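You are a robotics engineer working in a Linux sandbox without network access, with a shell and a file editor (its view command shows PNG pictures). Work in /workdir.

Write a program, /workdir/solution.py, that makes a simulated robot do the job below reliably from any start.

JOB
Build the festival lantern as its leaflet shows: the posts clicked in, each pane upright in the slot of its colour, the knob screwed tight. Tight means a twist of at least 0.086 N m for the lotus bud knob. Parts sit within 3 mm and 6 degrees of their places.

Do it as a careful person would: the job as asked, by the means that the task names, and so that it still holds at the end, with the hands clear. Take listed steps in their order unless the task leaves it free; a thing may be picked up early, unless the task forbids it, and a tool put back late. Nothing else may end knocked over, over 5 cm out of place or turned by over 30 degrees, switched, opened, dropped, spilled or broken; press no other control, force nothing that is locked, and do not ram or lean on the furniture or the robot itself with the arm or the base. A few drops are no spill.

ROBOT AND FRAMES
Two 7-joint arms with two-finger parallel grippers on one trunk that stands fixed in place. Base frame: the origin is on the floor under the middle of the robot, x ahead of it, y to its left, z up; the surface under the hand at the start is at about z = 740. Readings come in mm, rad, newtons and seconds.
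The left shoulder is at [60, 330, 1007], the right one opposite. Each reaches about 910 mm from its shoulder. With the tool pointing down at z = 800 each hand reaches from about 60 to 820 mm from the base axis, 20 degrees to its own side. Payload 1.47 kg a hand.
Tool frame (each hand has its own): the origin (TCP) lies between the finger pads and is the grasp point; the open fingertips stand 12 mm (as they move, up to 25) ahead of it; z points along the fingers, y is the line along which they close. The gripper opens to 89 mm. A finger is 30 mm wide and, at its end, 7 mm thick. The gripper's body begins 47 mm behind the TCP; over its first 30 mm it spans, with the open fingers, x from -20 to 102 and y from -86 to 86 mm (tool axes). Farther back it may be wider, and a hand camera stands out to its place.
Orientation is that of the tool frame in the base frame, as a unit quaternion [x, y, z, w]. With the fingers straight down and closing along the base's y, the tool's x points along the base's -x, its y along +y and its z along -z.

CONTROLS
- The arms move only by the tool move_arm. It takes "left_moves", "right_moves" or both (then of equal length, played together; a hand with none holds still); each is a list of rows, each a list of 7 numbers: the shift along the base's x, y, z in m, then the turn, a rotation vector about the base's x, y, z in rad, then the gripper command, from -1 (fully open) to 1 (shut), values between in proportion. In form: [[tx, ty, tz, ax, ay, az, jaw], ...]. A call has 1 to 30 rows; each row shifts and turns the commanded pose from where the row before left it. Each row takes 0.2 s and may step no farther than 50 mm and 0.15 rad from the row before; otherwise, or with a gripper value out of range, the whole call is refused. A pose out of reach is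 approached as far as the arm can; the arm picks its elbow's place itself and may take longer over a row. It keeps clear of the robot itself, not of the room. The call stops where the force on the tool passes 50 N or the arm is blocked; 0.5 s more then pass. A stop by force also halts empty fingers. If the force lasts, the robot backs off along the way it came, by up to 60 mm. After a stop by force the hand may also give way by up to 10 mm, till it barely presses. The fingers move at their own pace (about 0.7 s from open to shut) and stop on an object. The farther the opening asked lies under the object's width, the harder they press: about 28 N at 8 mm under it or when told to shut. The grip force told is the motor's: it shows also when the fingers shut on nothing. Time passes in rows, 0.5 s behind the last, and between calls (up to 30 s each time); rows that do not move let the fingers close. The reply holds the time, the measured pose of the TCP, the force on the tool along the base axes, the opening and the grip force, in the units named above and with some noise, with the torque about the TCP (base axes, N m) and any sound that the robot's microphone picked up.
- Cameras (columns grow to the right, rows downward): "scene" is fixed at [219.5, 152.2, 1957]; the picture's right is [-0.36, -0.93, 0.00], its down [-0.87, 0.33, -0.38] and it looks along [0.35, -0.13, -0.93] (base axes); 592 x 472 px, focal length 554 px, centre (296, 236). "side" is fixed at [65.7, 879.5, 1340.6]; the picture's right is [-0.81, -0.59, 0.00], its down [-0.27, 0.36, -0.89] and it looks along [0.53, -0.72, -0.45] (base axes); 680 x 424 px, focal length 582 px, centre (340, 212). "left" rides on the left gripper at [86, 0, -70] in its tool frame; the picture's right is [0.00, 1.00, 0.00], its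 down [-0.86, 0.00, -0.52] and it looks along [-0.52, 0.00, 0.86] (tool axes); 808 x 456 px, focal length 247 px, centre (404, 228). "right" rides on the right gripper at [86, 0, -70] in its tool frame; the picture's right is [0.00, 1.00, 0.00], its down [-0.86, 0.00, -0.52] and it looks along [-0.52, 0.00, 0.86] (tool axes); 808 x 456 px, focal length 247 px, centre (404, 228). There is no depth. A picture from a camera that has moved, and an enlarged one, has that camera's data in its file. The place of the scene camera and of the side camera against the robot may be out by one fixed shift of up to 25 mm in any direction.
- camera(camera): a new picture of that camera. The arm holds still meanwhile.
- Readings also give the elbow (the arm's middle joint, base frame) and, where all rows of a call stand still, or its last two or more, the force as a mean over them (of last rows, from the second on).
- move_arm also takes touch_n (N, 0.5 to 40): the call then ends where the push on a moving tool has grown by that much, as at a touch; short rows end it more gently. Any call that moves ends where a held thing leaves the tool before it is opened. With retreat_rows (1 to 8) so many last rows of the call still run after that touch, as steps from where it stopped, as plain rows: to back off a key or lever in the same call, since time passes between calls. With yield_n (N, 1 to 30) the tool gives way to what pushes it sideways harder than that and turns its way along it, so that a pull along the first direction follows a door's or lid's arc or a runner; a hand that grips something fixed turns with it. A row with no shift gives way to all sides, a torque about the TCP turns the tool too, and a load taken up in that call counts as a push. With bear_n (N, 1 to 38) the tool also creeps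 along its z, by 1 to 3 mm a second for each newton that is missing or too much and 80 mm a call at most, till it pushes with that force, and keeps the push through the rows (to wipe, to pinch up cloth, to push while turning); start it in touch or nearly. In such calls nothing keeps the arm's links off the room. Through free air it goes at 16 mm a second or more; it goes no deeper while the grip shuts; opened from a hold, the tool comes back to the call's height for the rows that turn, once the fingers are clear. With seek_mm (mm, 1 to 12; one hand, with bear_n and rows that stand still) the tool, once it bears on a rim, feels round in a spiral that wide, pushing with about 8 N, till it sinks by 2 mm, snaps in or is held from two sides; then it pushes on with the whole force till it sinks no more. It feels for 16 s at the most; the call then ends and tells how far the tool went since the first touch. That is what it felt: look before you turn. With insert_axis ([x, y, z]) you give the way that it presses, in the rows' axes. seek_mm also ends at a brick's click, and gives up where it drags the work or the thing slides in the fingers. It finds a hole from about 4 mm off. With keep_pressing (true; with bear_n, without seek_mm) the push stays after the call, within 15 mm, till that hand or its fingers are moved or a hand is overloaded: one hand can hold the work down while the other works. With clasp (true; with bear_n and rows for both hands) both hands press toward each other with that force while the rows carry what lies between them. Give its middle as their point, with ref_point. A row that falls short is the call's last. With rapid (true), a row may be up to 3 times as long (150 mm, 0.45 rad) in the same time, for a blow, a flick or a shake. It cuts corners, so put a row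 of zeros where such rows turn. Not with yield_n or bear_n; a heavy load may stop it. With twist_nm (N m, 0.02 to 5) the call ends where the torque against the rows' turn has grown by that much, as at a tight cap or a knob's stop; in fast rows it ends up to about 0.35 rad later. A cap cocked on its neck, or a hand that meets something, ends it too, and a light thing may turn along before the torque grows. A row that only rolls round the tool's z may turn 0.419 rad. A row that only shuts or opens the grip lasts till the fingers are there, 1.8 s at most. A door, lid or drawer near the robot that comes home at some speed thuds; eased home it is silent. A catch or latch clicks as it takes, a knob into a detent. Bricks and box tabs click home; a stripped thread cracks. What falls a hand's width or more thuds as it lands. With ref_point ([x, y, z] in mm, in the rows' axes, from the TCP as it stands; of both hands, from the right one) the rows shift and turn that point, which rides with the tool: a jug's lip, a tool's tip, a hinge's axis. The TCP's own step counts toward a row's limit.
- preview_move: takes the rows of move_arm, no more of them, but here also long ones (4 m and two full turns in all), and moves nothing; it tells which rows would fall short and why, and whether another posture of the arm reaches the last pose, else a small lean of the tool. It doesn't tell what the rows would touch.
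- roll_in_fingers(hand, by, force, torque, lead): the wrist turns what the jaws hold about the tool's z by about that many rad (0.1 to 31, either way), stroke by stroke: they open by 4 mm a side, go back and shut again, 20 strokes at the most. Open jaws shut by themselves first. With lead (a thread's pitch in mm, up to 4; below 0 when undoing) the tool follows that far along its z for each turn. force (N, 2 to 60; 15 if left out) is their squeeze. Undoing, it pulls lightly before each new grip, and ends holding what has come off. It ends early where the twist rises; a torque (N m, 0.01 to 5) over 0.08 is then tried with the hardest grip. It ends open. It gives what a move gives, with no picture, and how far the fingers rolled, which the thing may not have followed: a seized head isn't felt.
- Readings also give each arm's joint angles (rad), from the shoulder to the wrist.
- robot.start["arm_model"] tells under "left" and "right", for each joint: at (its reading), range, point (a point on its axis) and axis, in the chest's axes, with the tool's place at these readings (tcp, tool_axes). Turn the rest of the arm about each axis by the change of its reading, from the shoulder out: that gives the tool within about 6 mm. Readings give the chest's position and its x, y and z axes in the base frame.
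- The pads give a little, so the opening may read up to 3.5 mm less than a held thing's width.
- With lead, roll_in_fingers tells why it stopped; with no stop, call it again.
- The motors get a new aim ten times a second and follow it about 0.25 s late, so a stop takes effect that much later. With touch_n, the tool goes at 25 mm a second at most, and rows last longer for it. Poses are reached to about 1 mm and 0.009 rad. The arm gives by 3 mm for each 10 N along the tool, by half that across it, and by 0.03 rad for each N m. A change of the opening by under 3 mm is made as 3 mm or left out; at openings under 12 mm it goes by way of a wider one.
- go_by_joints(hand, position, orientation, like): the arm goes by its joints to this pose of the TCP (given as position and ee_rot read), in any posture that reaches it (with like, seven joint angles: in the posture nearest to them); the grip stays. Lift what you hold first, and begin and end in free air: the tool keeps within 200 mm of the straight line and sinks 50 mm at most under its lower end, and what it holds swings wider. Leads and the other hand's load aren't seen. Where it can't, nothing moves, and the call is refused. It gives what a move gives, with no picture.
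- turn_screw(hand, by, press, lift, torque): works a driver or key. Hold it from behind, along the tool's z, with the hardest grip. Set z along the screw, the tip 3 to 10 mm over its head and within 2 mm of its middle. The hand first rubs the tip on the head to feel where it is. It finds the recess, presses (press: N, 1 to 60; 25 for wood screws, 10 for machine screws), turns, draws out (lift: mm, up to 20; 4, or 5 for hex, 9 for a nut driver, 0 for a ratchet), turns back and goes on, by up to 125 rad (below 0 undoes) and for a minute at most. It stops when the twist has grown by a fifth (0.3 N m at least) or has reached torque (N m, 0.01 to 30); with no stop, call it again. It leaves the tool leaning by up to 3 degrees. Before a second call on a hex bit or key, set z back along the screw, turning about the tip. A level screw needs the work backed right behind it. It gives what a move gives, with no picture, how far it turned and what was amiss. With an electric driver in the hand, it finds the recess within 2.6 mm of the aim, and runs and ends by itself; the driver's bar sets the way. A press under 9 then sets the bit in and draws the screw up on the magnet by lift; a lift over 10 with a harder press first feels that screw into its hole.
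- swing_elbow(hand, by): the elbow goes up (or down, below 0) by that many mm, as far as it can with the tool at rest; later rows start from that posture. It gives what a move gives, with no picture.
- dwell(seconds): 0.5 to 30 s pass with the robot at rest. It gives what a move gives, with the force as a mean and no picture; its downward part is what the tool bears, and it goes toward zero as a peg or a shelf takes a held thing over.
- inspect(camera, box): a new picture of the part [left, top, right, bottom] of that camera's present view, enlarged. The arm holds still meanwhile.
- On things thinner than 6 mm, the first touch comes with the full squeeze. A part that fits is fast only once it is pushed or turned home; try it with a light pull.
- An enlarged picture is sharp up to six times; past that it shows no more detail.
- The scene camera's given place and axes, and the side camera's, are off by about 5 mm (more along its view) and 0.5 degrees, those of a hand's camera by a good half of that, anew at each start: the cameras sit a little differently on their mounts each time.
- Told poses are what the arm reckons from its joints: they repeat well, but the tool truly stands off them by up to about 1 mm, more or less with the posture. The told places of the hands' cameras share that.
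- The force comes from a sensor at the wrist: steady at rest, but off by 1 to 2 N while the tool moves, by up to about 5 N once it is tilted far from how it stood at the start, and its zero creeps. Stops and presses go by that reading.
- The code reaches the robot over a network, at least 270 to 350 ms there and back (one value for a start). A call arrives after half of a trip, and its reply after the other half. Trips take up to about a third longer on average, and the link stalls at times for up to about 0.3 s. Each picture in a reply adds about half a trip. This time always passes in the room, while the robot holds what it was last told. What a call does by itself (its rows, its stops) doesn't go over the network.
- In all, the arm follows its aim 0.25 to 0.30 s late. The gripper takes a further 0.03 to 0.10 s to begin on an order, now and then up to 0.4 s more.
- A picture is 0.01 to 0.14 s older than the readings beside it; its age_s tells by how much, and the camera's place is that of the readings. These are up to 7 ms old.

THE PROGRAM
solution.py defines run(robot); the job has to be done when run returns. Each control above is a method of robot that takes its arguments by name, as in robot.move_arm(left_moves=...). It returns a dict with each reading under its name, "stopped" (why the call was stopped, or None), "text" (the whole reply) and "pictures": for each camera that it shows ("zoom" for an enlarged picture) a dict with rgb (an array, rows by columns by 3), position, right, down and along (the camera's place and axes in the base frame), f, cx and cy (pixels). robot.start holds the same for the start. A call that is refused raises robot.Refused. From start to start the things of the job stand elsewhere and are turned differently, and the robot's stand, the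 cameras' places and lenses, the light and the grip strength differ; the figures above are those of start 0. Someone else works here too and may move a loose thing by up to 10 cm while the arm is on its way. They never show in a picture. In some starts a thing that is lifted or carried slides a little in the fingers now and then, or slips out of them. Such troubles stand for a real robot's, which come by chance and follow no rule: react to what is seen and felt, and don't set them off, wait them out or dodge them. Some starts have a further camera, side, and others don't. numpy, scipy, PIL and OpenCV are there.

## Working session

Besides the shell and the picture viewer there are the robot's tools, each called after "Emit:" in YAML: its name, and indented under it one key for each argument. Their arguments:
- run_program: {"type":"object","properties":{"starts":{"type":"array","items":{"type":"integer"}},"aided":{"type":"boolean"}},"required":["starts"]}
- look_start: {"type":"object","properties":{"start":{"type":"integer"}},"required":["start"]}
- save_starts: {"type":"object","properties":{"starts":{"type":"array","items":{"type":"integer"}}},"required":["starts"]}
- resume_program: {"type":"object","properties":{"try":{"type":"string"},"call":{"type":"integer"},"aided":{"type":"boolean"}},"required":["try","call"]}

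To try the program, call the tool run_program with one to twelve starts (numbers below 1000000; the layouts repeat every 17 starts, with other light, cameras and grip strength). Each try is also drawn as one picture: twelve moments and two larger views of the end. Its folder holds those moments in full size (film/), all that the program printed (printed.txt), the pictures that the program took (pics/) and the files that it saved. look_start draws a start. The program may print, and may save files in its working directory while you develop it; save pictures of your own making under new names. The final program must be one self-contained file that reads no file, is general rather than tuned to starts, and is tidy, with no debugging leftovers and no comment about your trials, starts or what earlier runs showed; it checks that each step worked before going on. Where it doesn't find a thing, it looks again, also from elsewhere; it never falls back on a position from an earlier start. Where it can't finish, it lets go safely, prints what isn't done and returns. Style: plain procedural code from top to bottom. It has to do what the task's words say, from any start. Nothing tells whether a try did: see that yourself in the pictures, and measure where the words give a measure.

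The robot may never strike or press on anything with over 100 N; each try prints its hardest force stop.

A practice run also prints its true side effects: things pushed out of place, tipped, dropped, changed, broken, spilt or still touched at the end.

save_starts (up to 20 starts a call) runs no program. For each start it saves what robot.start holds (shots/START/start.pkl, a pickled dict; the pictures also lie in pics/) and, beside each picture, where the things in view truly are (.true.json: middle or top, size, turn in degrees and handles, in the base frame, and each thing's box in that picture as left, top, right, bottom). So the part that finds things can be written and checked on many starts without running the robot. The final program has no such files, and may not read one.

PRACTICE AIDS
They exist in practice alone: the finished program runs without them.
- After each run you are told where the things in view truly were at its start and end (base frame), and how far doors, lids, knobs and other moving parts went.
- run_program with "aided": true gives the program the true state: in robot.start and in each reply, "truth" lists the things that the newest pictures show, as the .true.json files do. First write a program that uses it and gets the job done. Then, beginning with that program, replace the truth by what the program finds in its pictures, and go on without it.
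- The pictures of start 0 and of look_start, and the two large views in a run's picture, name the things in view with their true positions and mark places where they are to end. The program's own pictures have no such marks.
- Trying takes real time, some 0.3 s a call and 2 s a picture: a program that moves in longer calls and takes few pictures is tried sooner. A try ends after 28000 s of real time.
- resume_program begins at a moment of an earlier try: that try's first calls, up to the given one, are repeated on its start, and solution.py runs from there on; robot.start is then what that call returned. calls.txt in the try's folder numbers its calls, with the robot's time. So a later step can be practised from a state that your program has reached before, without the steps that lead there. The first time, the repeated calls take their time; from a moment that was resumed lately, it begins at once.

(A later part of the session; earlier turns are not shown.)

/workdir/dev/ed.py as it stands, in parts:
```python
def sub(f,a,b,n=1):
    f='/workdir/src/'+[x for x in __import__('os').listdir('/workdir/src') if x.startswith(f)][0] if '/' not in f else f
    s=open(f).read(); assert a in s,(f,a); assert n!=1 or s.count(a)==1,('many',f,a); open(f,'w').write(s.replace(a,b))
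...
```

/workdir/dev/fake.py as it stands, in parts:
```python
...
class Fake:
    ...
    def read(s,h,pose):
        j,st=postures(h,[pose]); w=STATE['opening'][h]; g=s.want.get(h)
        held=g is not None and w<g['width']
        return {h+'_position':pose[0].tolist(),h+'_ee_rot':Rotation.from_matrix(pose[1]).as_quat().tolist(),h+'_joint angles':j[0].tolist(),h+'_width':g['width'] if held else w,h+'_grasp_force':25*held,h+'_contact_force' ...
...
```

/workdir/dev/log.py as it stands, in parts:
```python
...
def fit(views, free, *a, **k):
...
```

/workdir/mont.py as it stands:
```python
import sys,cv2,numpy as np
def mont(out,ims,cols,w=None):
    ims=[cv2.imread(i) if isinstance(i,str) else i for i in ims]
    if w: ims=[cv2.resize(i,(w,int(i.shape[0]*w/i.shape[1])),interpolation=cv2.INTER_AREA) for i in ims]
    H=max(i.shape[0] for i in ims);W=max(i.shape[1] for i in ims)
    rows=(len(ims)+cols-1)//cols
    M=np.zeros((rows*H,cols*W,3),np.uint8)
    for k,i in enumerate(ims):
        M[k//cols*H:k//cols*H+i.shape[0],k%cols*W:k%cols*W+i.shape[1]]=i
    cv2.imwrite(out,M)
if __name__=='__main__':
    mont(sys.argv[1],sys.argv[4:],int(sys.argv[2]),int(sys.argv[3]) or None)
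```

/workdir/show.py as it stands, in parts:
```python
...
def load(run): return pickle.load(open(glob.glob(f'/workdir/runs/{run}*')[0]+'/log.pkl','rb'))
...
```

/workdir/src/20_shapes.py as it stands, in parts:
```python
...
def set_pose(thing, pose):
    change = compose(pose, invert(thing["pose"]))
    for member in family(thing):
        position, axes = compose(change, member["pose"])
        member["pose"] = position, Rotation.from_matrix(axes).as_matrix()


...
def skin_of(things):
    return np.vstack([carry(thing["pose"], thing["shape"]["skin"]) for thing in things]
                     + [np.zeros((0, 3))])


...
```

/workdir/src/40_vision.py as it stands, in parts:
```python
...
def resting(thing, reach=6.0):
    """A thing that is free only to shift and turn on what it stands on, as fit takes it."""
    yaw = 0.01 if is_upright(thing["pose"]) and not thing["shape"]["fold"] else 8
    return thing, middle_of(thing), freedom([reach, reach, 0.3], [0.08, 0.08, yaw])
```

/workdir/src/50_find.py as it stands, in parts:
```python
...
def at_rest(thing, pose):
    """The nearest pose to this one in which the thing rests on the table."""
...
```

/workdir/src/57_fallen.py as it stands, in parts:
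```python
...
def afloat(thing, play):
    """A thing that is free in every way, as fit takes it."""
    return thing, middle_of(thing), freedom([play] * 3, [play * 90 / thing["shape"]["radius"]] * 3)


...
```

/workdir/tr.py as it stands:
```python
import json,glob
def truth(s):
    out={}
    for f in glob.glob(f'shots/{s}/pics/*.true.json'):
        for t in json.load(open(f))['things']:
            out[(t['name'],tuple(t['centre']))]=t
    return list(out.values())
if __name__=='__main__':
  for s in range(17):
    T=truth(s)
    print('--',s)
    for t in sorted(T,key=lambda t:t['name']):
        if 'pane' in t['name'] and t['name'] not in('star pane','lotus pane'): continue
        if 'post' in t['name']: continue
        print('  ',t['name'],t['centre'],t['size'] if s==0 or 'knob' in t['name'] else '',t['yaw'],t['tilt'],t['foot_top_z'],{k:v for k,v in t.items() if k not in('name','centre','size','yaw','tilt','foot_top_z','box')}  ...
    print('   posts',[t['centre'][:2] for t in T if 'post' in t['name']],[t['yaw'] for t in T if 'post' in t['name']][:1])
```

```bash
cd /workdir; grep -n "knob" runs/028_start14/log.txt | grep fit | cut -c1-150 | awk '{print $1,$2,$3,$4,$5,$6,$7,$8,$9,$10, $(NF-3),$(NF-2),$(NF-1)}' | tail -32 | head -32; cat src/50_find.py; grep -n "def resting" -A14 src/40_vision.py; grep -n "def at_rest" -A16 src/*.py
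```

```text
107: fit [33] scene knob [408.6 304.5 752. ] yaw ev 0.97 0.80
126: fit [46] scene knob [408.9 304.3 752. ] yaw ev 0.97 0.80
207: fit [71] right knob [408.8 302.8 751.6] yaw -179.5 ev 0.87 0.71
235: fit [72] right knob [ 436.9 -284.3 751.6] yaw ev 0.87 0.78
262: fit [81] left knob [ 435.9 -283.4 751.6] yaw ev 0.90 0.86
288: fit [82] left knob [ 436.2 -284.3 739.2] yaw ev 0.99 0.84
304: fit [91] scene knob [ 434.4 -286.4 740. ] ev 0.85 0.76
508: fit [132] scene knob [ 435.4 -286.9 740. ] ev 0.74 0.73
518: fit [139] scene knob [ 435.1 -286.9 740. ] ev 0.90 0.74
606: fit [154] scene knob [ 435.4 -286.7 740. ] ev 0.78 0.74
695: fit [171] scene knob [ 435.2 -287. 740. ] ev 0.78 0.74
731: fit [178] scene knob [ 435.2 -286.9 740. ] ev 0.82 0.75
820: fit [338] scene knob [ 435.2 -287.1 740. ] ev 0.76 0.73
931: fit [526] scene knob [ 435.3 -287. 740. ] ev 0.80 0.72
1038: fit [714] scene knob [ 435.2 -287. 740. ] ev 0.72 0.73
1146: fit [895] scene knob [ 435.4 -287.2 740. ] ev 0.76 0.73
1256: fit [1104] scene knob [ 435.2 -287.2 740. ] ev 0.84 0.73
1356: fit [1271] scene knob [ 435.3 -287. 740. ] ev 0.78 0.73
1464: fit [1459] scene knob [ 435.2 -286.9 740. ] ev 0.86 0.73
1572: fit [1640] scene knob [ 435.3 -287. 740. ] ev 0.80 0.73
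1676: fit [1821] scene knob [ 435.2 -287.2 740. ] ev 0.80 0.72
1711: fit [1829] scene knob [ 435.3 -287.1 740. ] ev 0.78 0.74
1738: fit [1830, 1831, 1832, 1833, 1834, 1835, 1836] scene 0.0deg ev 0.82
1894: fit [1990] scene knob [ 435.3 -286.9 740. ] ev 0.78 0.73
1982: fit [2008] scene knob [ 435.3 -287. 740. ] ev 0.76 0.74
2159: fit [2042] scene knob [ 435.8 -287.5 740. ] ev 0.66 0.65
2453: fit [2286] scene knob [ 434.9 -287.2 740. ] ev 0.72 0.74
2581: fit [2309] scene knob [ 435.3 -287. 740. ] ev 0.76 0.74
2890: fit [2506] scene knob [ 435.1 -287.1 740. ] ev 0.70 0.74
2922: fit [2514] scene knob [ 435.2 -287. 740. ] ev 0.72 0.74
2951: fit [2522] scene knob [ 435.2 -287.2 740. ] ev 0.72 0.74
2989: fit [2530] scene knob [ 434.9 -287. 740. ] ev 0.72 0.74
# ---------------------------------------------------------------- finding things

def lying(height, tilt):
    """A pose on the table with z nearly along x."""
    return vec(0, 0, TABLE + height), turn(vec(0, math.pi / 2 + tilt * DEG, 0))


def resting_poses(kind):
    """The ways in which a thing may rest on the table."""
    standing = vec(0, 0, TABLE), LEVEL
    return {"knob": [lying(12, -3.8), standing], "post": [lying(6, 0)],
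            "lamp": [standing, lying(15, 0)], "drum": [standing, lying(27, 0)],
            "pane": [(vec(0, 0, TABLE + 2.5), lying(0, 0)[1] @ spin(math.pi / 2))],
            }.get(kind, [standing])


def place_middle(thing, pose, spot):
    """Puts the thing at the pose, shifted till its middle is over the spot."""
    middle = carry(pose, thing["shape"]["middle"])
    set_pose(thing, shifted(pose, vec(spot[0] - middle[0], spot[1] - middle[1], 0)))


def at_rest(thing, pose):
    """The nearest pose to this one in which the thing rests on the table."""
    rest = max(resting_poses(thing["kind"]), key=lambda rest: -abs(rest[1][2, 2] - pose[1][2, 2]))
    up = pose[1][2]
    if is_upright(rest):
        level = UP
    elif thing["shape"]["fold"]:
        level = np.sign(up[1]) * vec(0, 1, 0)
    else:
        level = unit(up * (1, 1, 0)) * math.sqrt(1 - rest[1][2, 2] ** 2) + rest[1][2, 2] * UP
    return vec(*pose[0][:2], rest[0][2]), pose[1] @ align(level, up)


def is_askew(thing):
    """Whether a loose thing leans or lies on something, and so is not at rest on the table."""
    skin = thing["shape"]["skin"]
    off = carry(at_rest(thing, thing["pose"]), skin) - carry(thing["pose"], skin)
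    return thing["host"] is None and norm(off).max() > 3.5


def unexplained(view, things):
    """The view with the arms, the known things and all beyond the table painted over as wood."""
    table = project(view, grid(range(210, 1091, 20), range(-670, 671, 20), [TABLE]))
    bare = np.zeros(view["rgb"].shape[:2], np.uint8)
    cv2.fillConvexPoly(bare, cv2.convexHull(table.clip(-9999, 9999).astype(np.int32)), 1)
    around = unit(grid(*[(-1, -0.4, 0.4, 1)] * 3))
    for cloud in ([skin_of([thing]) for thing in known_things(things)]
                  + [ball[:3] + ball[3] * around for ball in view["balls"]]):
        cloud = cloud[pixel_size(view, cloud) * view["f"] > 25]
        if len(cloud):
            hull = cv2.convexHull(project(view, cloud).round().astype(np.int32))
            cv2.fillConvexPoly(bare, hull, 0)
            cv2.polylines(bare, [hull], True, 0, 3)
    rgb = np.where(bare[..., None], view["rgb"], np.float32([130, 98, 66]))
    return dict(view, rgb=rgb, maps={}, grippers={}, balls=np.zeros((0, 4)), alone=True)


def candidates(thing, view, pose, near, reach):
    """Poses like this one, within reach of a spot, at which the view has the thing's colours."""
    shape = thing["shape"]
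    step = float(np.clip(shape["radius"] / 9, 5, 20))
    spots = grid(np.arange(220, 1080, step), np.arange(-670, 670, step), [TABLE])
    spots = spots[(norm(spots[:, :2] - near[:2]) < reach) & in_picture(view, spots)]
    if not len(spots):
        return []
    centre = spots[norm(spots - spots.mean(0)).argmin()]
    place_middle(thing, pose, centre)
    pose, middle = thing["pose"], middle_of(thing)
    rough = sweep(thing, view, spots - centre, [0 * UP], step, 30)[0]
    spots = spots[np.argsort(-rough)[:1500]]
    fold = shape["fold"] if is_upright(pose) else 1
    yaws = span(math.pi / fold, max(2 * step / shape["radius"], 0.2))[1:] if fold else [0.0]
    if thing["kind"] == "leaflet":
        yaws = span(0.8, 0.1)
    scores = sweep(thing, view, spots - centre, np.outer(yaws, UP), step / 2, 100)
    best, poses = scores.max(0), []
    while len(poses) < 3 and best.max() > max(0.12, 0.6 * scores.max()):
        k = best.argmax()
        poses.append(shifted(pivoted(pose, spin(yaws[scores[:, k].argmax()]), middle),
                             spots[k] - centre))
        best[norm(spots - spots[k]) < 0.8 * shape["radius"]] = 0
    return poses


def borne_out(things, views):
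    edges, colours, count = evidence(things, views)
    return count >= 20 and edges > 0.45 and colours > 0.25 and edges + colours > 0.9


def merit_of(thing, views):
    """How well the views agree with a thing as it is posed, for choosing between poses."""
    still = np.zeros((1, 3))
    return evidence(firm_family(thing), views)[0] + np.mean(
        [sweep(thing, view, still, still, 1.0, 150, 250) for view in views])


def settle_on(thing, view, poses, reach, swing):
    """Fits a resting thing from each of these poses, the likeliest first. Keeps the best fit if
    the view bears it out."""
    members, start, scored = family(thing), thing["pose"], []
    for pose in poses:
        set_pose(thing, at_rest(thing, pose))
        search(thing, [view], reach, swing)
        fit([view], [resting(thing)])
        scored.append((merit_of(thing, [view]) - 0.03 * bool(scored), thing["pose"], view["error"]))
    _, pose, view["error"] = max(scored, key=lambda row: row[0])
    set_pose(thing, pose)
    if not (borne_out(members, [view]) or borne_out(firm_family(thing), [view])):
        set_pose(thing, start)
        return False
    for member in members:
        member["lost"] = False
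    return True


def settle_anyhow(thing, view):
    """Fits a thing that is about where it is posed, but may stand or lie in any way."""
    rests, start = resting_poses(thing["kind"]), thing["pose"]
    if len(rests) == 1 and is_upright(rests[0]):
        return settle_on(thing, view, [start], 10, 0.1)
    eye, poses = eye_of(view)[0], [start]
    ray = middle_of(thing) - eye
    for position, axes in rests:
        height = carry((position, axes), thing["shape"]["middle"])[2]
        for yaw in np.arange(1 if is_upright((position, axes)) else 4) * math.pi / 2:
            place_middle(thing, (position, spin(yaw) @ axes),
                         eye + ray * (height - eye[2]) / min(ray[2], -1))
            poses.append(thing["pose"])
    set_pose(thing, start)
    return settle_on(thing, view, poses, 12, 0.85)


def likely_rests(thing, view, near, reach):
    """The three likeliest poses at rest on the table within reach of a spot, as (score, pose)."""
    start, scored = thing["pose"], []
    blank = unexplained(view, family(thing))
    for rest in resting_poses(thing["kind"]):
        rest = rest[0], spin(heading(start[1][:, 0]) * is_upright(rest)) @ rest[1]
        for pose in candidates(thing, blank, rest, near, reach):
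            set_pose(thing, pose)
            scored.append((search(thing, [view], thing["shape"]["radius"] / 3, 0.2),
                           thing["pose"]))
    set_pose(thing, start)
    return sorted(scored, key=lambda pair: -pair[0])[:3]


def find(thing, view, near=ORIGIN[0], reach=2000.0):
    """Looks for a thing on all the table that the view shows, then closely at likely spots."""
    start = thing["pose"]
    for score, pose in likely_rests(thing, view, near, reach):
        set_pose(thing, pose)
        close = photo(view["camera"], room_round(family(thing), 20)) if score > 0.3 else None
        if close and settle_anyhow(thing, close):
            return True
    set_pose(thing, start)
    return False


def sort_colours(patches, views):
    """Gives each patch of points one of the panes' six colours."""
    costs = np.zeros((len(patches), 6))
    for row, points in zip(costs, patches):
        rgb = [sample(view["rgb"], project(view, points[in_sight(view, points, known_things())]))
               for view in views]
        tints = chroma(np.vstack(rgb))
        if len(tints):
            row += [np.percentile(colour_distance(tints, colour), 35) for colour in PANE_ORDER]
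    return [PANE_ORDER[k] for k in linear_sum_assignment(costs)[1]]


410:def resting(thing, reach=6.0):
411-    """A thing that is free only to shift and turn on what it stands on, as fit takes it."""
412-    yaw = 0.01 if is_upright(thing["pose"]) and not thing["shape"]["fold"] else 8
413-    return thing, middle_of(thing), freedom([reach, reach, 0.3], [0.08, 0.08, yaw])
414-
415-
src/50_find.py:23:def at_rest(thing, pose):
src/50_find.py-24-    """The nearest pose to this one in which the thing rests on the table."""
src/50_find.py-25-    rest = max(resting_poses(thing["kind"]), key=lambda rest: -abs(rest[1][2, 2] - pose[1][2, 2]))
src/50_find.py-26-    up = pose[1][2]
src/50_find.py-27-    if is_upright(rest):
src/50_find.py-28-        level = UP
src/50_find.py-29-    elif thing["shape"]["fold"]:
src/50_find.py-30-        level = np.sign(up[1]) * vec(0, 1, 0)
src/50_find.py-31-    else:
src/50_find.py-32-        level = unit(up * (1, 1, 0)) * math.sqrt(1 - rest[1][2, 2] ** 2) + rest[1][2, 2] * UP
src/50_find.py-33-    return vec(*pose[0][:2], rest[0][2]), pose[1] @ align(level, up)
src/50_find.py-34-
src/50_find.py-35-
src/50_find.py-36-def is_askew(thing):
src/50_find.py-37-    """Whether a loose thing leans or lies on something, and so is not at rest on the table."""
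src/50_find.py-38-    skin = thing["shape"]["skin"]
src/50_find.py-39-    off = carry(at_rest(thing, thing["pose"]), skin) - carry(thing["pose"], skin)
```

```bash
cd /workdir; cat src/57_fallen.py
```

```text
# ---------------------------------------------------------------- finding what has fallen

CELL = 5.0   # the side of the cells in which a fallen thing is sought


def viewpoints(hand, spot, tree, aways, levels, leans):
    """Poses in easy reach from which the hand faces a spot, each with how awkward it is."""
    bearing, poses = heading(spot - shoulder(hand)), []
    for around, away, level, lean, roll in grid(span(2.0, 0.4), aways, levels, leans,
                                                (-1.4, 0, 1.4)):
        toward = spin(bearing + around)[:, 0]
        poses.append((vec(*(spot - away * toward)[:2], level),
                      turn(lean * np.cross(toward, UP)) @ tool_axes(bearing + roll)))
    joints, strain = postures(hand, poses)
    wrists = arm_links(hand, joints)[0][:, 4]
    own_side = (SIDE[hand] * wrists[:, 1] > 40) & (wrists[:, 0] > 130)
    awkward = (0.15 - joints[:, 1]).clip(0) + (0.5 - joints[:, 5]).clip(0) + strain ** 3
    easy = (strain < 0.8) & own_side & (arm_gaps(tree, hand, joints) > 40)
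    return [(poses[k], awkward[k]) for k in np.flatnonzero(easy)]


def go_and_look(hand, ranked, tree):
    """Takes the hand to the best of some (cost, pose) that has room and a way to it."""
    roomy = (pose for _, pose in sorted(ranked, key=lambda pair: pair[0])
             if hand_gap(tree, pose, OPEN) > 35)
    STATE["opening"][hand] = OPEN
    return any(travel(hand, pose) for pose in itertools.islice(roomy, 6))


def look_round(spot, aways=(70, 200, 330), levels=(990, 1070), leans=(0.2, 0.7)):
    """Views from many sides of what lies round a spot on the table."""
    around, rays = spot + grid(span(130, 65), span(130, 65), (5, 130)), [np.zeros(3)]
    for hand in HANDS:
        park(hand)
    views = [photo(camera, around) for camera in fixed_cameras()]
    for hand, count in zip(sorted(HANDS, key=lambda hand: norm(spot - shoulder(hand))), (3, 2)):
        tree, lens = obstacles(hand), lens_of(hand)
        options = viewpoints(hand, spot, tree, aways, levels, leans)
        for _ in range(count):
            ranked = []
            for pose, awkward in options:
                view = lens_at(lens, pose)
                ray = view["told"][0] - spot
                novelty = min(norm(unit(ray) - np.array(rays)).min(), 0.7)
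                ranked.append((norm(ray) / 600 + 0.4 * awkward - 1.5 * novelty
                               - in_sight(view, around, []).mean(), pose))
            if go_and_look(hand, ranked, tree):
                views.append(photo(hand, around))
                rays.append(unit(lens_of(hand)["told"][0] - spot))
        park(hand)
    return [view for view in views if view]


def buried(points, things):
    """Which points lie well inside the table or one of the things."""
    inside = points[:, 2] < TABLE - 2
    for thing in things:
        near = np.flatnonzero(norm(points - middle_of(thing)) < thing["shape"]["radius"])
        local = carry(invert(thing["pose"]), points[near])
        for planes in thing["shape"]["solids"]:
            inside[near] |= (local @ planes[:, :3].T + planes[:, 3]).max(1) < -1.5
    return inside


def colour_votes(thing, view, points):
    """How much a view speaks for or against the thing being at each point. Its colour counts
    for little in front of known things that have that colour too."""
    shrink = shrink_for(view, points.mean(0), 0.6 * CELL)
    names = {thing["colour"] or COLOUR_NAMES[int(c)] for c in set(thing["shape"]["dots"][:, 6])}

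    def likeness_at(picture, places):
        return np.max([sample_map(picture, name, shrink, project(view, places)) for name in names], 0)

    others = known_things([thing])
    unlike = [other for other in others if other["kind"] != "leaflet" and np.mean(
        np.r_[0, likeness_at(view, dots_in_sight(view, [other], 100)[0])] > 0.4) < 0.3]
    alike, anew = likeness_at(view, points), likeness_at(unexplained(view, [thing, *unlike]), points)
    seen = np.concatenate([in_sight(view, part, others) for part in np.array_split(points, 40)])
    return seen * ((alike - 0.3).clip(max=0.12) + (anew - 0.4).clip(0, 0.25))


def unlike_ones(poses, scores, apart, most):
    """The best poses, leaving out those whose ends are near those of a better one."""
    ends, scores, kept = np.array([[p[0], p[0] + 100 * p[1][:, 2]] for p in poses]), scores.copy(), []
    while len(kept) < most and scores.max() > -9:
        kept.append(poses[scores.argmax()])
        scores[norm(ends - ends[scores.argmax()]).sum(1) < apart] = -9
    return kept


def likely_poses(thing, views, spot):
    """Poses of any kind round a spot, at which the views show the thing's colours and edges."""
    shape, size = thing["shape"], (69, 69, 50)
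    cells = np.indices(size).reshape(3, -1).T
    points = spot + CELL * (cells - (34, 34, -0.5))
    votes = np.mean([colour_votes(thing, view, points) for view in views], axis=0)
    votes = np.where(buried(points, known_things([thing])), -0.3, votes).reshape(size)
    smooth = gaussian_filter(votes.clip(0), shape["radius"] / CELL / 5)
    middles = np.argsort(-smooth.ravel())[:6000]
    rim = int(shape["radius"] / CELL) + 2
    votes = np.pad(votes, rim, constant_values=-0.2).astype(np.float32)
    strides = np.array(votes.strides) // votes.itemsize
    body = shape["dots"][:40, :3] - shape["dots"][:40, 3:6] - shape["middle"]
    turns = Rotation.random(2000, random_state=0).as_matrix()
    starts = (cells[middles] + rim) @ strides
    offsets = (body @ turns.transpose(0, 2, 1) / CELL).round().astype(int) @ strides
    scores = np.array([votes.ravel()[row[:, None] + starts].mean(0) for row in offsets])
    poses = [(points[middle] - turns[k] @ shape["middle"], turns[k])
             for middle, k in zip(middles, scores.argmax(0))]
    poses, merits = unlike_ones(poses, scores.max(0), 25, 150), []
    for pose in poses:
        set_pose(thing, pose)
        merits.append(sum(sweep(thing, view, 3 * grid(*[(-1, 0, 1)] * 3), [0 * UP], 4, 40, 80)
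                          for view in views).max())
    return unlike_ones(poses, np.array(merits), 50, 6)


def afloat(thing, play):
    """A thing that is free in every way, as fit takes it."""
    return thing, middle_of(thing), freedom([play] * 3, [play * 90 / thing["shape"]["radius"]] * 3)


def search_freely(thing, views):
    """Moves and turns a thing every way, in ever smaller steps, to where the views show it."""
    for step in (4.0, 3.0, 1.5):
        shifts = step * grid(*[range(-2, 3)] * 3)
        turns = grid((-1, 0, 1), (-1, 0, 1), (-1, 0, 1) if thing["shape"]["fold"] else [0])
        turns = turns * (1.5 * step / vec(*thing["shape"]["reaches"])) @ thing["pose"][1].T
        scores = sum(sweep(thing, view, shifts, turns, step, 60, 120) for view in views)
        row, column = np.unravel_index(scores.argmax(), scores.shape)
        set_pose(thing, shifted(pivoted(thing["pose"], turn(turns[row]), pivot_of(thing)),
                                shifts[column]))


def tell_top(pane, views):
    """Turns a loose pane's pose end for end if the views say so: its dark rim is widest at the
    foot, and its emblem is nearer the top."""
    vote = 0.0
    for view in views:
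        face = 2.5 * np.sign(carry(invert(pane["pose"]), eye_of(view)[0])[1])
        for way in (1, -1):
            rim, field, emblem = (carry(pane["pose"], grid(range(-wide, wide + 1, 2), [face],
                                                           59 + way * np.arange(*heights)))
                                  for wide, heights in ((22, (-52, -45)), (22, (-41, -35)),
                                                        (8, (13, 25))))
            rim, field, emblem = (sample(view["rgb"], project(view, points))[
                in_sight(view, points, known_things([pane]))] for points in (rim, field, emblem))
            clear = abs(unit(eye_of(view)[0] - middle_of(pane)) @ pane["pose"][1][:, 1])
            if min(len(rim), len(field)) > 40:
                vote += way * clear * np.log(np.median(field.sum(1)) / np.median(rim.sum(1)))
            if len(emblem) > 40:
                vote += 0.3 * way * clear * (colour_distance(chroma(emblem), pane["colour"])
                                             > 0.3).mean()
    if vote < 0:
        set_pose(pane, end_for_end(pane))


def is_near_seat(thing, station):
    off = thing["pose"][0] - seat_pose(station)[0]
    return (norm(off[:2]) < (9 if thing["kind"] == "pane" else 3)
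            and abs(off[2]) < station["short"] + 1 and lean_of(thing) < 9 * DEG)


def fit_freely(thing, views, pose, near):
    """Fits a thing from a pose, free in every way and then at rest, with the things near it.
    Gives (merit, pose) for each fit that is possible and borne out."""
    fits, others = [], known_things([thing])
    skins, steady = cKDTree(skin_of(others)), [resting(other, 0.3) for other in near]
    set_pose(thing, pose)
    search_freely(thing, views)
    for at_ease in (False, True):
        if at_ease and norm(middle_of(thing) - carry(at_rest(thing, thing["pose"]),
                                                     thing["shape"]["middle"])) > 10:
            break
        if at_ease:
            set_pose(thing, at_rest(thing, thing["pose"]))
        fit(views, [resting(thing) if at_ease else afloat(thing, 4)] + steady)
        skin = skin_of([thing])
        if (skins.query(skin)[0] < 3).mean() < 0.65 and buried(skin, others).mean() < 0.2 \
                and borne_out([thing], views):
            fits.append((merit_of(thing, views) + 0.02 * at_ease, thing["pose"]))
    return fits


def end_for_end(thing):
    return pivoted(thing["pose"], turn(math.pi * thing["pose"][1][:, 1]), middle_of(thing))


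def turns_like(thing):
    return [thing["pose"], end_for_end(thing)]


def rests_like(thing):
    """Every way in which a compact thing may rest where it is posed."""
    start, spot, poses = thing["pose"], middle_of(thing), []
    for position, axes in resting_poses(thing["kind"]) if thing["shape"]["radius"] < 60 else ():
        for yaw in np.arange(1 if is_upright((position, axes)) else 6) * 60 * DEG:
            place_middle(thing, (position, spin(yaw) @ axes), spot)
            poses.append(thing["pose"])
    set_pose(thing, start)
    return poses


def review(things, views):
    """Checks how seated parts lean after a knock. Those that the views don't bear out are lost."""
    for thing in things:
        if thing["host"]:
            find_lean(thing, views)
            fit(views, [resting(root_of(thing), 0.1), in_holder(thing)])
            edges, _, count = evidence([thing], views)
            for member in family(thing) if count > 200 and edges < 0.5 else ():
                member.update(host=None, lost=True)


def find_fallen(thing):
    """Looks for a part round where it was last known, however it has come to lie."""
    start, spot = thing["pose"], vec(*middle_of(thing)[:2], TABLE)
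    views = look_round(spot)
    stations = [station for station in thing["stations"] if station["host"]]
    near = [other for other in known_things([thing]) if other["host"] is None and not is_askew(other)
            and other["kind"] != "leaflet" and norm(other["pose"][0] - spot) < 300]
    fit(views, [resting(other) for other in near])
    poses = [pose for view in views[::3] for _, pose in likely_rests(thing, view, spot, 230)[:2]]
    poses += [start, *map(seat_pose, stations), *likely_poses(thing, views, spot)]
    fits = [found for pose in poses for found in fit_freely(thing, views, pose, near)]
    for poses_like in (rests_like, turns_like) if fits else ():
        set_pose(thing, max(fits, key=lambda found: found[0])[1])
        fits += [found for pose in poses_like(thing) for found in fit_freely(thing, views, pose, near)]
    merit, pose = max(fits, key=lambda found: found[0], default=(0, start))
    thing["lost"] = merit < 1.2
    set_pose(thing, start if thing["lost"] else pose)
    if thing["lost"]:
        return False
    if thing["kind"] == "pane":
        tell_top(thing, views)
    pose = thing["pose"]
    if not any(is_near_seat(thing, station) and fit_seated(thing, station, views)
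               for station in stations):
        set_pose(thing, pose)
        thing.update(lost=False, failures=[])
        if not is_askew(thing):
            set_pose(thing, at_rest(thing, pose))
    review([other for other in known_things([thing])
            if norm((middle_of(other) - middle_of(thing))[:2]) < 150], views)
    return True


def find_rolled(thing):
    """Looks for a part all over the table, and closely at each new spot where it seems to be."""
    start = thing["pose"]
    searched = [middle_of(thing)]
    for view in lookouts():
        if find(thing, view):
            thing["lost"] = True
            if norm((middle_of(thing) - searched)[:, :2]).min() > 100:
                searched.append(middle_of(thing))
                if find_fallen(thing):
                    return True
    set_pose(thing, start)
    return False


def find_missing():
    """Finds again whatever has dropped out of a hand or is not where it was."""
    for thing in loose_things():
        if thing["lost"] and thing["kind"] not in ("leaflet", "base", "rack", "block"):
            if not (find_fallen(thing) or find_rolled(thing)):
                find_fallen(thing)
    return find_lost()


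def panes_stand():
    """Whether no view from round the closed lantern shows a pane tipped against a rail."""
    base, stand = THINGS["base"], True
    views = look_round(base["pose"][0], (260, 340), (900, 970), (0.7, 1.1))
    for pane in of_kind("pane"):
        (foot, axes), shares = pane["pose"], []
        for lean in (7, -7, 0):
            set_pose(pane, (foot, turn(lean * DEG * axes[:, 0]) @ axes))
            fit(views, [resting(base, 1.5), in_holder(pane)])
            shares.append(evidence([pane], views)[0])
        stand &= max(shares) < max(shares[-1] + 0.2, 0.72)
    return stand
```

```bash
cd /workdir; cat dev/ed.py; cat dev/t15.py; cat dev/t16.py; cat dev/off.py | head -90; ls data/fallen | grep 028 | tr '\n' ' '
```

```text
def sub(f,a,b,n=1):
    f='/workdir/src/'+[x for x in __import__('os').listdir('/workdir/src') if x.startswith(f)][0] if '/' not in f else f
    s=open(f).read(); assert a in s,(f,a); assert n!=1 or s.count(a)==1,('many',f,a); open(f,'w').write(s.replace(a,b))
def func(f,name,text):
    """replace a top-level def"""
    import re
    f='/workdir/src/'+[x for x in __import__('os').listdir('/workdir/src') if x.startswith(f)][0]
    s=open(f).read(); m=re.search(r'^def '+name+r'\(.*?(?=^\S(?<![)\]}])|\Z)',s[:],re.S|re.M)
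    i=s.index('\ndef '+name+'(')+1; j=re.compile(r'\n\n\n(?=\S|\Z)').search(s,i).end()
    open(f,'w').write(s[:i]+(text.strip('\n')+'\n\n\n' if text.strip() else '')+s[j:])
exec(open('/workdir/dev/off.py').read())
import re
ims=[]
for name in sys.argv[1:]:
    t,vs,found=case(f'data/fallen/{name}.pkl'); print(found[:200]); spot=vec(*middle_of(t)[:2],TABLE)
    m=re.findall(r"\[([-\d., ]+)\] yaw (\S+) tilt (\d+)",found.split('TRUTH')[-1])
    _ff=fit_freely
    L=likely_poses(t,vs,spot); print([(carry(p,t['shape']['middle']).round().tolist()) for p in L])
    if m:
        c=vec(*eval(m[0][0])); ax=spin(float(m[0][1])*DEG)@turn(vec(math.pi/2,0,0)); 
        for k in (0,1):
            r=fit_freely(t,vs,(c-ax@t['shape']['middle'],ax),[]); print([round(x[0],2) for x in r],middle_of(t),np.array(evidence([t],vs))); ax=spin(math.pi)@ax
    for k in (0,2,4):
        cv2.imwrite(f'v/c{len(ims)}.png',overlay(vs[k],[])); ims.append(f'v/c{len(ims)}.png')
os.system('python3 mont.py v/a.png 3 560 '+' '.join(ims))
# plans for the found poses of saved cases
exec(open('/workdir/dev/off.py').read())
import re
for name in sys.argv[1:]:
    t,vs,found=case(f'data/fallen/{name}.pkl')
    m=re.search(r'\[([-\d. ]+)\] z \[([-\d. ]+)\]',found); c=vec(*map(float,m.group(1).split())); z=unit(vec(*map(float,m.group(2).split())))
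    best=(0,)
    for k in range(1 if not t['shape']['fold'] else 6):
        ax=align(UP,z)@spin(k*30*DEG); best=max([best]+fit_freely(t,vs,(c-ax@t['shape']['middle'],ax),[]),key=lambda r:r[0])
    set_pose(t,best[1]); t.update(lost=False,host=None,failures=[])
    if not is_askew(t): set_pose(t,at_rest(t,t['pose']))
    review([o for o in known_things([t]) if o['kind']!='gone' and norm((middle_of(o)-middle_of(t))[:2])<150],vs)
    goal=t['stations'][1] or t['stations'][0]
    if t['kind']=='pane': goal=make_station("base", STATE["slots"][t['colour']], 13.0, 148, 40)
    t0=time.time(); hop=plan_move(t,[goal]); t1=time.time()
    print(name,t['name'],middle_of(t).round(),round(best[0],2),hop and (hop[0] and hop[0]['host'],hop[1],hop[2]['tilt'],hop[2]['width'],hop[2]['cost']),f'{t1-t0:.0f}s','out',next(ways_out(t),None))
    s=plan_shove(t); print('   shove',s and (s[0],s[1][0].round(),s[1][1][:,2],s[2].round()),f'{time.time()-t1:.0f}s')
# offline helpers
import glob,pickle,sys,time,json,os
sys.path.insert(0,'/workdir'); os.chdir('/workdir')
exec(''.join(open(f).read() for f in sorted(glob.glob('/workdir/src/*.py'))))
from mont import mont
from tr import truth
np.set_printoptions(suppress=True,precision=2,linewidth=170)
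draw_shapes()
def init(d):
    STATE.clear(); THINGS.clear(); STATE.update({k:v for k,v in d.items() if k!='pictures'})
    read_arm_model(d)
    STATE['gains']={}; STATE['mounts']={c:ORIGIN for c in d['pictures']}
    STATE['first views']={c:make_view(c,p) for c,p in d['pictures'].items()}
def overlay(view,things,k=1):
    im=np.clip(view['rgb'][:,:,::-1],0,255).astype(np.uint8).copy()
    if k!=1: im=cv2.resize(im,None,fx=k,fy=k,interpolation=cv2.INTER_CUBIC)
    if not things: return im
    P,n=edges_in_sight(view,things,3000)
    for q in (project(view,P)+.5)*k-.5: cv2.circle(im,tuple((q*8).round().astype(int).tolist()),5,(255,255,0),-1,cv2.LINE_AA,3)
    return im
class Still:
    """a robot that stands parked; zooms are cut from saved tiles"""
    def __init__(s,d):
        s.start=d; s.d=d
        for t in d['tiles']: t['rgb']=cv2.imdecode(t['rgb'],1)
    def camera(s,camera): return {'pictures':{camera:s.d['pictures'][camera]}}
    def inspect(s,camera,box):
        p=dict(s.d['pictures'][camera]); H,W=p['rgb'].shape[:2]; k=min(W/(box[2]-box[0]),H/(box[3]-box[1]))
        z=dict(p,f=p['f']*k,cx=(p['cx']-box[0])*k,cy=(p['cy']-box[1])*k); size=(round((box[2]-box[0])*k),round((box[3]-box[1])*k)); out=np.zeros((size[1],size[0],3),np.uint8)
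        for t in [p]+(s.d['tiles'] if camera=='scene' else []):
            a=z['f']/t['f']; M=np.array([[a,0,z['cx']-.5-a*(t['cx']-.5)],[0,a,z['cy']-.5-a*(t['cy']-.5)]])
            cv2.warpAffine(t['rgb'],M,size,out,cv2.INTER_LINEAR,cv2.BORDER_TRANSPARENT)
        z['rgb']=out; return {'pictures':{'zoom':z}}
import zlib
def snap(run,fid):
    """state just before fit number fid of a run -> views, free, args"""
    d=glob.glob(f'/workdir/runs/{run}*')[0]; f=open(d+'/snaps.bin','rb')
    while True:
        k,b=pickle.load(f)
        if k>fid: break
        last=b
        if k==fid: break
    st,th,vs,(free,a)=pickle.loads(zlib.decompress(last)); STATE.clear(); STATE.update(st); THINGS.clear()
    for n,t in th.items(): THINGS[n]=dict(t,shape=SHAPES[t['name'].split()[0]])
    for v in vs:
        js=[(abs(int(os.path.basename(j).split('_')[0])-v['call']*1.03),j) for j in glob.glob(d+'/pics/*.json') if (lambda c:abs(c['f']-v['f'])<.06 and norm(vec(*c['position'])-v['told'][0])<.11 and abs(c['cx']-.5-v['centre'][0])<.11)(json.load(open(j)))]
        p=min(js)[1][:-4]+'png'; v['rgb']=cv2.imread(p)[:,:,::-1].astype(np.float32)*STATE['gains'].get(v['camera'],1); v['maps']={}
    return vs,[(THINGS[n],p,w) for n,p,w in free],a
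def case(f):
    st,th,vs,name,found=pickle.load(open(f,'rb')); STATE.clear(); STATE.update(st); THINGS.clear()
    for n,t in th.items(): THINGS[n]=dict(t,shape=SHAPES[t['kind'] if t['kind']!='gone' else t['name'].split()[0]])
    for v in vs: v['rgb']=cv2.imdecode(v['rgb'],1).astype(np.float32)*STATE['gains'].get(v['camera'],1); v['maps']={}
    return THINGS[name],vs,found
028_start10_1111.pkl 028_start10_1279.pkl 028_start10_1540.pkl 028_start10_307.pkl 028_start10_55.pkl 028_start10_745.pkl 028_start10_935.pkl 028_start11_1113.pkl 028_start11_122.pkl 028_start11_1315.pkl 028_start11_1482.pkl 028_start11_1656.pkl 028_start11_1817.pkl 028_start11_1985.pkl 028_start11_2213.pkl 028_start11_2432.pkl 028_start11_253.pkl 028_start11_2578.pkl 028_start11_2914.pkl 028_start11_557.pkl 028_start11_772.pkl 028_start11_918.pkl 028_start13_1012.pkl 028_start13_115.pkl 028_start13_1598.pkl 028_start13_1713.pkl 028_start13_1861.pkl 028_start13_2016.pkl 028_start13_211.pkl 028_start13_2173.pkl 028_start13_553.pkl 028_start13_728.pkl 028_start14_1105.pkl 028_start14_1272.pkl 028_start14_1460.pkl 028_start14_1641.pkl 028_start14_179.pkl 028_start14_1830.pkl 028_start14_2067.pkl 028_start14_2310.pkl 028_start14_2531.pkl 028_start14_339.pkl 028_start14_527.pkl 028_start14_715.pkl 028_start14_896.pkl 028_start1_1091.pkl 028_start1_143.pkl 028_start1_318.pkl 028_start1_545.pkl 028_start1_791.pkl 028_start3_1116.pkl 028_start3_1738.pkl 028_start3_191.pkl 028_start3_280.pkl 028_start3_369.pkl 028_start3_544.pkl 028_start3_647.pkl 028_start3_736.pkl 028_start3_911.pkl 028_start5_1050.pkl 028_start5_1279.pkl 028_start5_134.pkl 028_start5_1522.pkl 028_start5_1738.pkl 028_start5_1992.pkl 028_start5_2269.pkl 028_start5_2518.pkl 028_start5_2746.pkl 028_start5_438.pkl 028_start5_581.pkl 028_start5_651.pkl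 028_start5_876.pkl 028_start6_1131.pkl 028_start6_1361.pkl 028_start6_1667.pkl 028_start6_458.pkl 028_start6_688.pkl 028_start6_92.pkl 028_start6_922.pkl 
```

```bash
cd /workdir; python3 - <<'E'
exec(open('dev/ed.py').read())
sub('57','''    skins, steady = cKDTree(skin_of(others)), [resting(other, 0.3) for other in near]
''','''    skins, places = cKDTree(skin_of(others)), [other["pose"] for other in near]
''')
sub('57','''        fit(views, [resting(thing) if at_ease else afloat(thing, 4)] + steady)
''','''        fit(views, [resting(thing) if at_ease else afloat(thing, 4)]
            + [resting(other, 0.3) for other in near])
        for other, place in zip(near, places):
            set_pose(other, place)
''')
sub('57','''    fit(views, [resting(other) for other in near])
    poses''','''    fit(views, [resting(other) for other in near])
    for other in near:
        set_pose(other, at_rest(other, other["pose"]))
    poses''')
import pickle,glob
for f in sorted(glob.glob('data/fallen/028*')):
    r=pickle.load(open(f,'rb'))[4]
    if any(k in f for k in ('start3_','start5_','start10_','start14_','start13_')): print(f[16:-4],r.strip().replace('lantern ','').replace('  ',' ')[:150])
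E
```

```text
start10_1111 FOUND True pane 5 [ 617.5 -163.4 811. ] z [31.2 -3.5 94.9] None askew True TRUTH ['hare pane [618.0, -164.0, 812.0] yaw -97.0 tilt 18']
start10_1279 FOUND True pane 3 [631.8 -82.4 753.3] z [-67.3 74.  -0. ] None askew True TRUTH ['moon pane [632.0, -83.0, 754.0] yaw -138.0 tilt 90']
start10_1540 FOUND True pane 6 [ 502.4 -151.4 753.4] z [-97.6  9.9 -19.6] None askew True TRUTH ['lotus pane [502.0, -152.0, 754.0] yaw -96.0 tilt 101', 'moon pane
start10_307 FOUND True knob [715.3 181.1 759. ] z [ 0.  0. 100.] None askew False TRUTH []
start10_55 FOUND True knob [760.  80.5 759. ] z [ -0. -0. 100.] None askew False TRUTH []
start10_745 FOUND True post 6 [689.6 94.4 746.1] z [ 81. -58.7 -0. ] None askew False TRUTH ['post [689.0, 94.0, 746.0] yaw 54.0 tilt 90']
start10_935 FOUND True post 5 [384.9 42.1 767.5] z [ 54.9 -77.1 32.4] None askew True TRUTH []
start13_1012 FOUND True pane 1 [ 568.5 -137.4 805. ] z [13.9 43.6 88.9] None askew True TRUTH ['lotus pane [569.0, -137.0, 805.0] yaw -91.0 tilt 27', 'hare pane [5
start13_115 FOUND False post 2 [578.4 36.6 989.1] z [ 0.4  0.1 100. ] None askew True TRUTH ['post [865.0, 57.0, 746.0] yaw -167.0 tilt 90']
start13_1598 FOUND True pane 5 [ 652. -199. 789.] z [-73.3  1.4 68. ] None askew True TRUTH ['hare pane [562.0, -100.0, 770.0] yaw -164.0 tilt 85', 'drum pane [652
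start13_1713 FOUND True pane 5 [ 632.8 -201.5 787.2] z [-78.1 12.7 61.1] None askew True TRUTH ['hare pane [558.0, -88.0, 771.0] yaw -168.0 tilt 84', 'drum pane [6
start13_1861 FOUND True pane 5 [ 629.6 -199.7 787.2] z [-78.6 15.1 59.9] None askew True TRUTH ['hare pane [556.0, -82.0, 772.0] yaw -168.0 tilt 83', 'drum pane [6
start13_2016 FOUND True pane 5 [ 615.7 -195.5 764.4] z [-97.9 20.5  0. ] None askew True TRUTH ['hare pane [555.0, -78.0, 772.0] yaw -168.0 tilt 83', 'drum pane [6
start13_211 FOUND True post 2 [865.4 58.2 746. ] z [ 23. -97.3  0. ] None askew False TRUTH ['post [865.0, 57.0, 746.0] yaw -167.0 tilt 90']
start13_2173 FOUND True roof [ 698.2 -220.9 774.4] z [10.3 -4.6 99.4] None askew True TRUTH ['roof [698.0, -222.0, 774.0] yaw 170.0 tilt 7']
start13_553 FOUND True post 5 [284.4 146.4 745.9] z [-37.2 -92.8  0. ] None askew False TRUTH ['post [865.0, 57.0, 746.0] yaw -167.0 tilt 90']
start13_728 FOUND True pane 2 [566.4 -81.2 766.9] z [-56.8 74.2 35.7] None askew True TRUTH ['hare pane [566.0, -82.0, 767.0] yaw -146.0 tilt 69']
start14_1105 FOUND True post 4 [804.  93.6 746.1] z [ 18.7 -98.2  0. ] None askew False TRUTH ['post [803.0, 93.0, 746.0] yaw -169.0 tilt 90']
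start14_1272 FOUND True post 4 [804.2 94.8 746. ] z [ 18.6 -98.3  0. ] None askew False TRUTH ['post [803.0, 94.0, 746.0] yaw -169.0 tilt 90']
start14_1460 FOUND True post 4 [804.3 95.5 746.1] z [ 18.7 -98.2  0. ] None askew False TRUTH ['post [804.0, 94.0, 746.0] yaw -169.0 tilt 90']
start14_1641 FOUND True post 4 [804.4 96.1 746. ] z [ 18.4 -98.3  0. ] None askew False TRUTH ['post [804.0, 95.0, 746.0] yaw -169.0 tilt 90']
start14_179 FOUND True post 4 [803.7 90.4 745.9] z [ 19.2 -98.1  0. ] None askew False TRUTH ['post [803.0, 90.0, 746.0] yaw -169.0 tilt 90']
start14_1830 FOUND True post 3 [443.7 -95.7 761. ] z [-88.2 -37.5 -28.6] None askew True TRUTH ['post [804.0, 96.0, 746.0] yaw -169.0 tilt 90', 'post [443.0, -96.0
start14_2067 FOUND True pane 6 [ 473.8 -164.1 742.5] z [-85.6 -51.8  0. ] None askew False TRUTH ['lotus pane [474.0, -164.0, 742.0] yaw -59.0 tilt 90']
start14_2310 FOUND True pane 1 [ 790. -158.  817.3] z [-29.  33.8 89.5] None askew True TRUTH ['star pane [790.0, -157.0, 817.0] yaw -107.0 tilt 26']
start14_2531 FOUND True pane 2 [ 721.1 -168.9 805.4] z [ 1.2 -0.1 100. ] None askew True TRUTH []
start14_339 FOUND True post 4 [804.  90.7 746.1] z [ 19. -98.2  0. ] None askew False TRUTH ['post [804.0, 90.0, 746.0] yaw -169.0 tilt 90']
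start14_527 FOUND True post 4 [804.2 90.9 746. ] z [ 19. -98.2  0. ] None askew False TRUTH ['post [804.0, 90.0, 746.0] yaw -169.0 tilt 90']
start14_715 FOUND True post 4 [804.3 92. 746.1] z [ 19. -98.2  0. ] None askew False TRUTH ['post [804.0, 91.0, 746.0] yaw -169.0 tilt 90']
start14_896 FOUND True post 4 [804.2 92.9 746. ] z [ 18.7 -98.2  0. ] None askew False TRUTH ['post [803.0, 92.0, 746.0] yaw -169.0 tilt 90']
start3_1116 FOUND True pane 3 [632.8 -4.3 742.5] z [ 3.4 99.9 -0. ] None askew False TRUTH ['moon pane [633.0, -4.0, 742.0] yaw -2.0 tilt 90']
start3_1738 FOUND True pane 1 [ 651.7 -124.7 742.5] z [-40.2 91.6  0. ] None askew False TRUTH ['star pane [652.0, -124.0, 742.0] yaw -156.0 tilt 90']
start3_191 FOUND False post 6 [502.4 -0.1 988.9] z [ 0.3 -0.2 100. ] None askew True TRUTH ['post [488.0, -13.0, 771.0] yaw -64.0 tilt 97']
start3_280 FOUND False post 6 [1048.6  29.5 746. ] z [71.5 69.9 0. ] None askew False TRUTH ['post [488.0, -13.0, 771.0] yaw -64.0 tilt 97']
start3_369 FOUND False post 6 [502.4 -0.1 988.9] z [ 0.3 -0.2 100. ] None askew True TRUTH ['post [488.0, -13.0, 771.0] yaw -64.0 tilt 97']
start3_544 FOUND False post 5 [506.3 36.5 989.6] z [ -0.2 -0.6 100. ] None askew True TRUTH ['post [491.0, -21.0, 771.0] yaw -62.0 tilt 97']
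start3_647 FOUND False post 5 [1048.3  29.2 746. ] z [71.4 70.  0. ] None askew False TRUTH ['post [491.0, -21.0, 771.0] yaw -62.0 tilt 97']
start3_736 FOUND False post 5 [506.3 36.5 989.6] z [ -0.2 -0.6 100. ] None askew True TRUTH ['post [491.0, -21.0, 771.0] yaw -62.0 tilt 97']
start3_911 FOUND True pane 5 [ 584.1 -230.5 805.4] z [-9.8 0.4 99.5] rack askew False TRUTH []
start5_1050 FOUND True pane 5 [612.6 -61.1 742.5] z [ 8. 99.7 0. ] None askew False TRUTH ['hare pane [613.0, -61.0, 742.0] yaw 176.0 tilt 90']
start5_1279 FOUND True pane 5 [611. -88.4 742.5] z [ 9.5 99.5 -0. ] None askew False TRUTH ['hare pane [611.0, -88.0, 742.0] yaw 175.0 tilt 90']
start5_134 FOUND True post 2 [ 663.4 -175.8 746.1] z [-91.5 -40.2  0. ] None askew False TRUTH ['post [663.0, -175.0, 746.0] yaw 114.0 tilt 90']
start5_1522 FOUND True pane 5 [620.5 -33. 742.5] z [ 8.3 99.7 -0. ] None askew False TRUTH ['hare pane [621.0, -32.0, 742.0] yaw 175.0 tilt 90']
start5_1738 FOUND True pane 5 [628.9 -89.3 742.5] z [ 6.5 99.8 0. ] None askew False TRUTH ['hare pane [629.0, -89.0, 742.0] yaw 176.0 tilt 90']
start5_1992 FOUND True pane 5 [522.1 465.7 742.5] z [ 40.7 -91.3  0. ] None askew False TRUTH ['hare pane [521.0, 465.0, 742.0] yaw -156.0 tilt 90']
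start5_2269 FOUND True pane 6 [ 594.2 -239.  804.4] z [-9.8 0. 99.5] rack askew False TRUTH []
start5_2518 FOUND True pane 1 [ 506.2 -552.  742.5] z [ 94.3 -33.1  0. ] None askew False TRUTH ['star pane [508.0, -552.0, 742.0] yaw -110.0 tilt 90', 'hare pane
start5_2746 FOUND True pane 2 [697.6 -19.8 770.3] z [14. 99. -0.2] None askew True TRUTH ['star pane [527.0, -524.0, 742.0] yaw -115.0 tilt 90', 'hare pane [499.0
start5_438 FOUND False post 6 [517.6 38.1 957.6] z [ 0.5 -0.2 100. ] None askew True TRUTH ['post [515.0, 22.0, 776.0] yaw 140.0 tilt 90']
start5_581 FOUND False post 6 [ 792.7 -516.  746.1] z [-42.5 -90.5 -0. ] None askew False TRUTH ['post [515.0, 22.0, 776.0] yaw 140.0 tilt 90']
start5_651 FOUND False post 6 [517.6 38.1 957.6] z [ 0.5 -0.2 100. ] None askew True TRUTH ['post [515.0, 22.0, 776.0] yaw 140.0 tilt 90']
start5_876 FOUND True pane 5 [606.8 -72. 752.7] z [ 1. 100.  2.2] None askew True TRUTH ['hare pane [607.0, -72.0, 753.0] yaw 180.0 tilt 89']
```

```bash
cd /workdir; python3 dev/t15.py 028_start3_191 028_start5_438
```

```text
 FOUND False post 6 [502.4  -0.1 988.9] z [  0.3  -0.2 100. ] None askew True TRUTH ['lantern post [488.0, -13.0, 771.0] yaw -64.0 tilt 97']
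[[592.0, 110.0, 768.0], [612.0, 140.0, 782.0], [542.0, -85.0, 772.0], [622.0, 140.0, 768.0], [542.0, -70.0, 772.0], [597.0, 130.0, 768.0]]
[np.float64(1.27)] [486.85 -13.78 771.53] [   0.82    0.32 1751.  ]
[np.float64(0.96)] [497.29 -10.78 772.69] [   0.67    0.29 1781.  ]
 FOUND False post 6 [517.6  38.1 957.6] z [  0.5  -0.2 100. ] None askew True TRUTH ['lantern post [515.0, 22.0, 776.0] yaw 140.0 tilt 90']
[[653.0, 83.0, 768.0], [643.0, 98.0, 768.0], [653.0, 103.0, 768.0], [658.0, 93.0, 782.0], [658.0, 83.0, 768.0], [618.0, 103.0, 782.0]]
[np.float64(1.34)] [516.51  22.28 775.96] [   0.82    0.35 1668.  ]
[np.float64(1.15)] [517.85  23.48 772.62] [   0.69    0.37 1632.  ]
```

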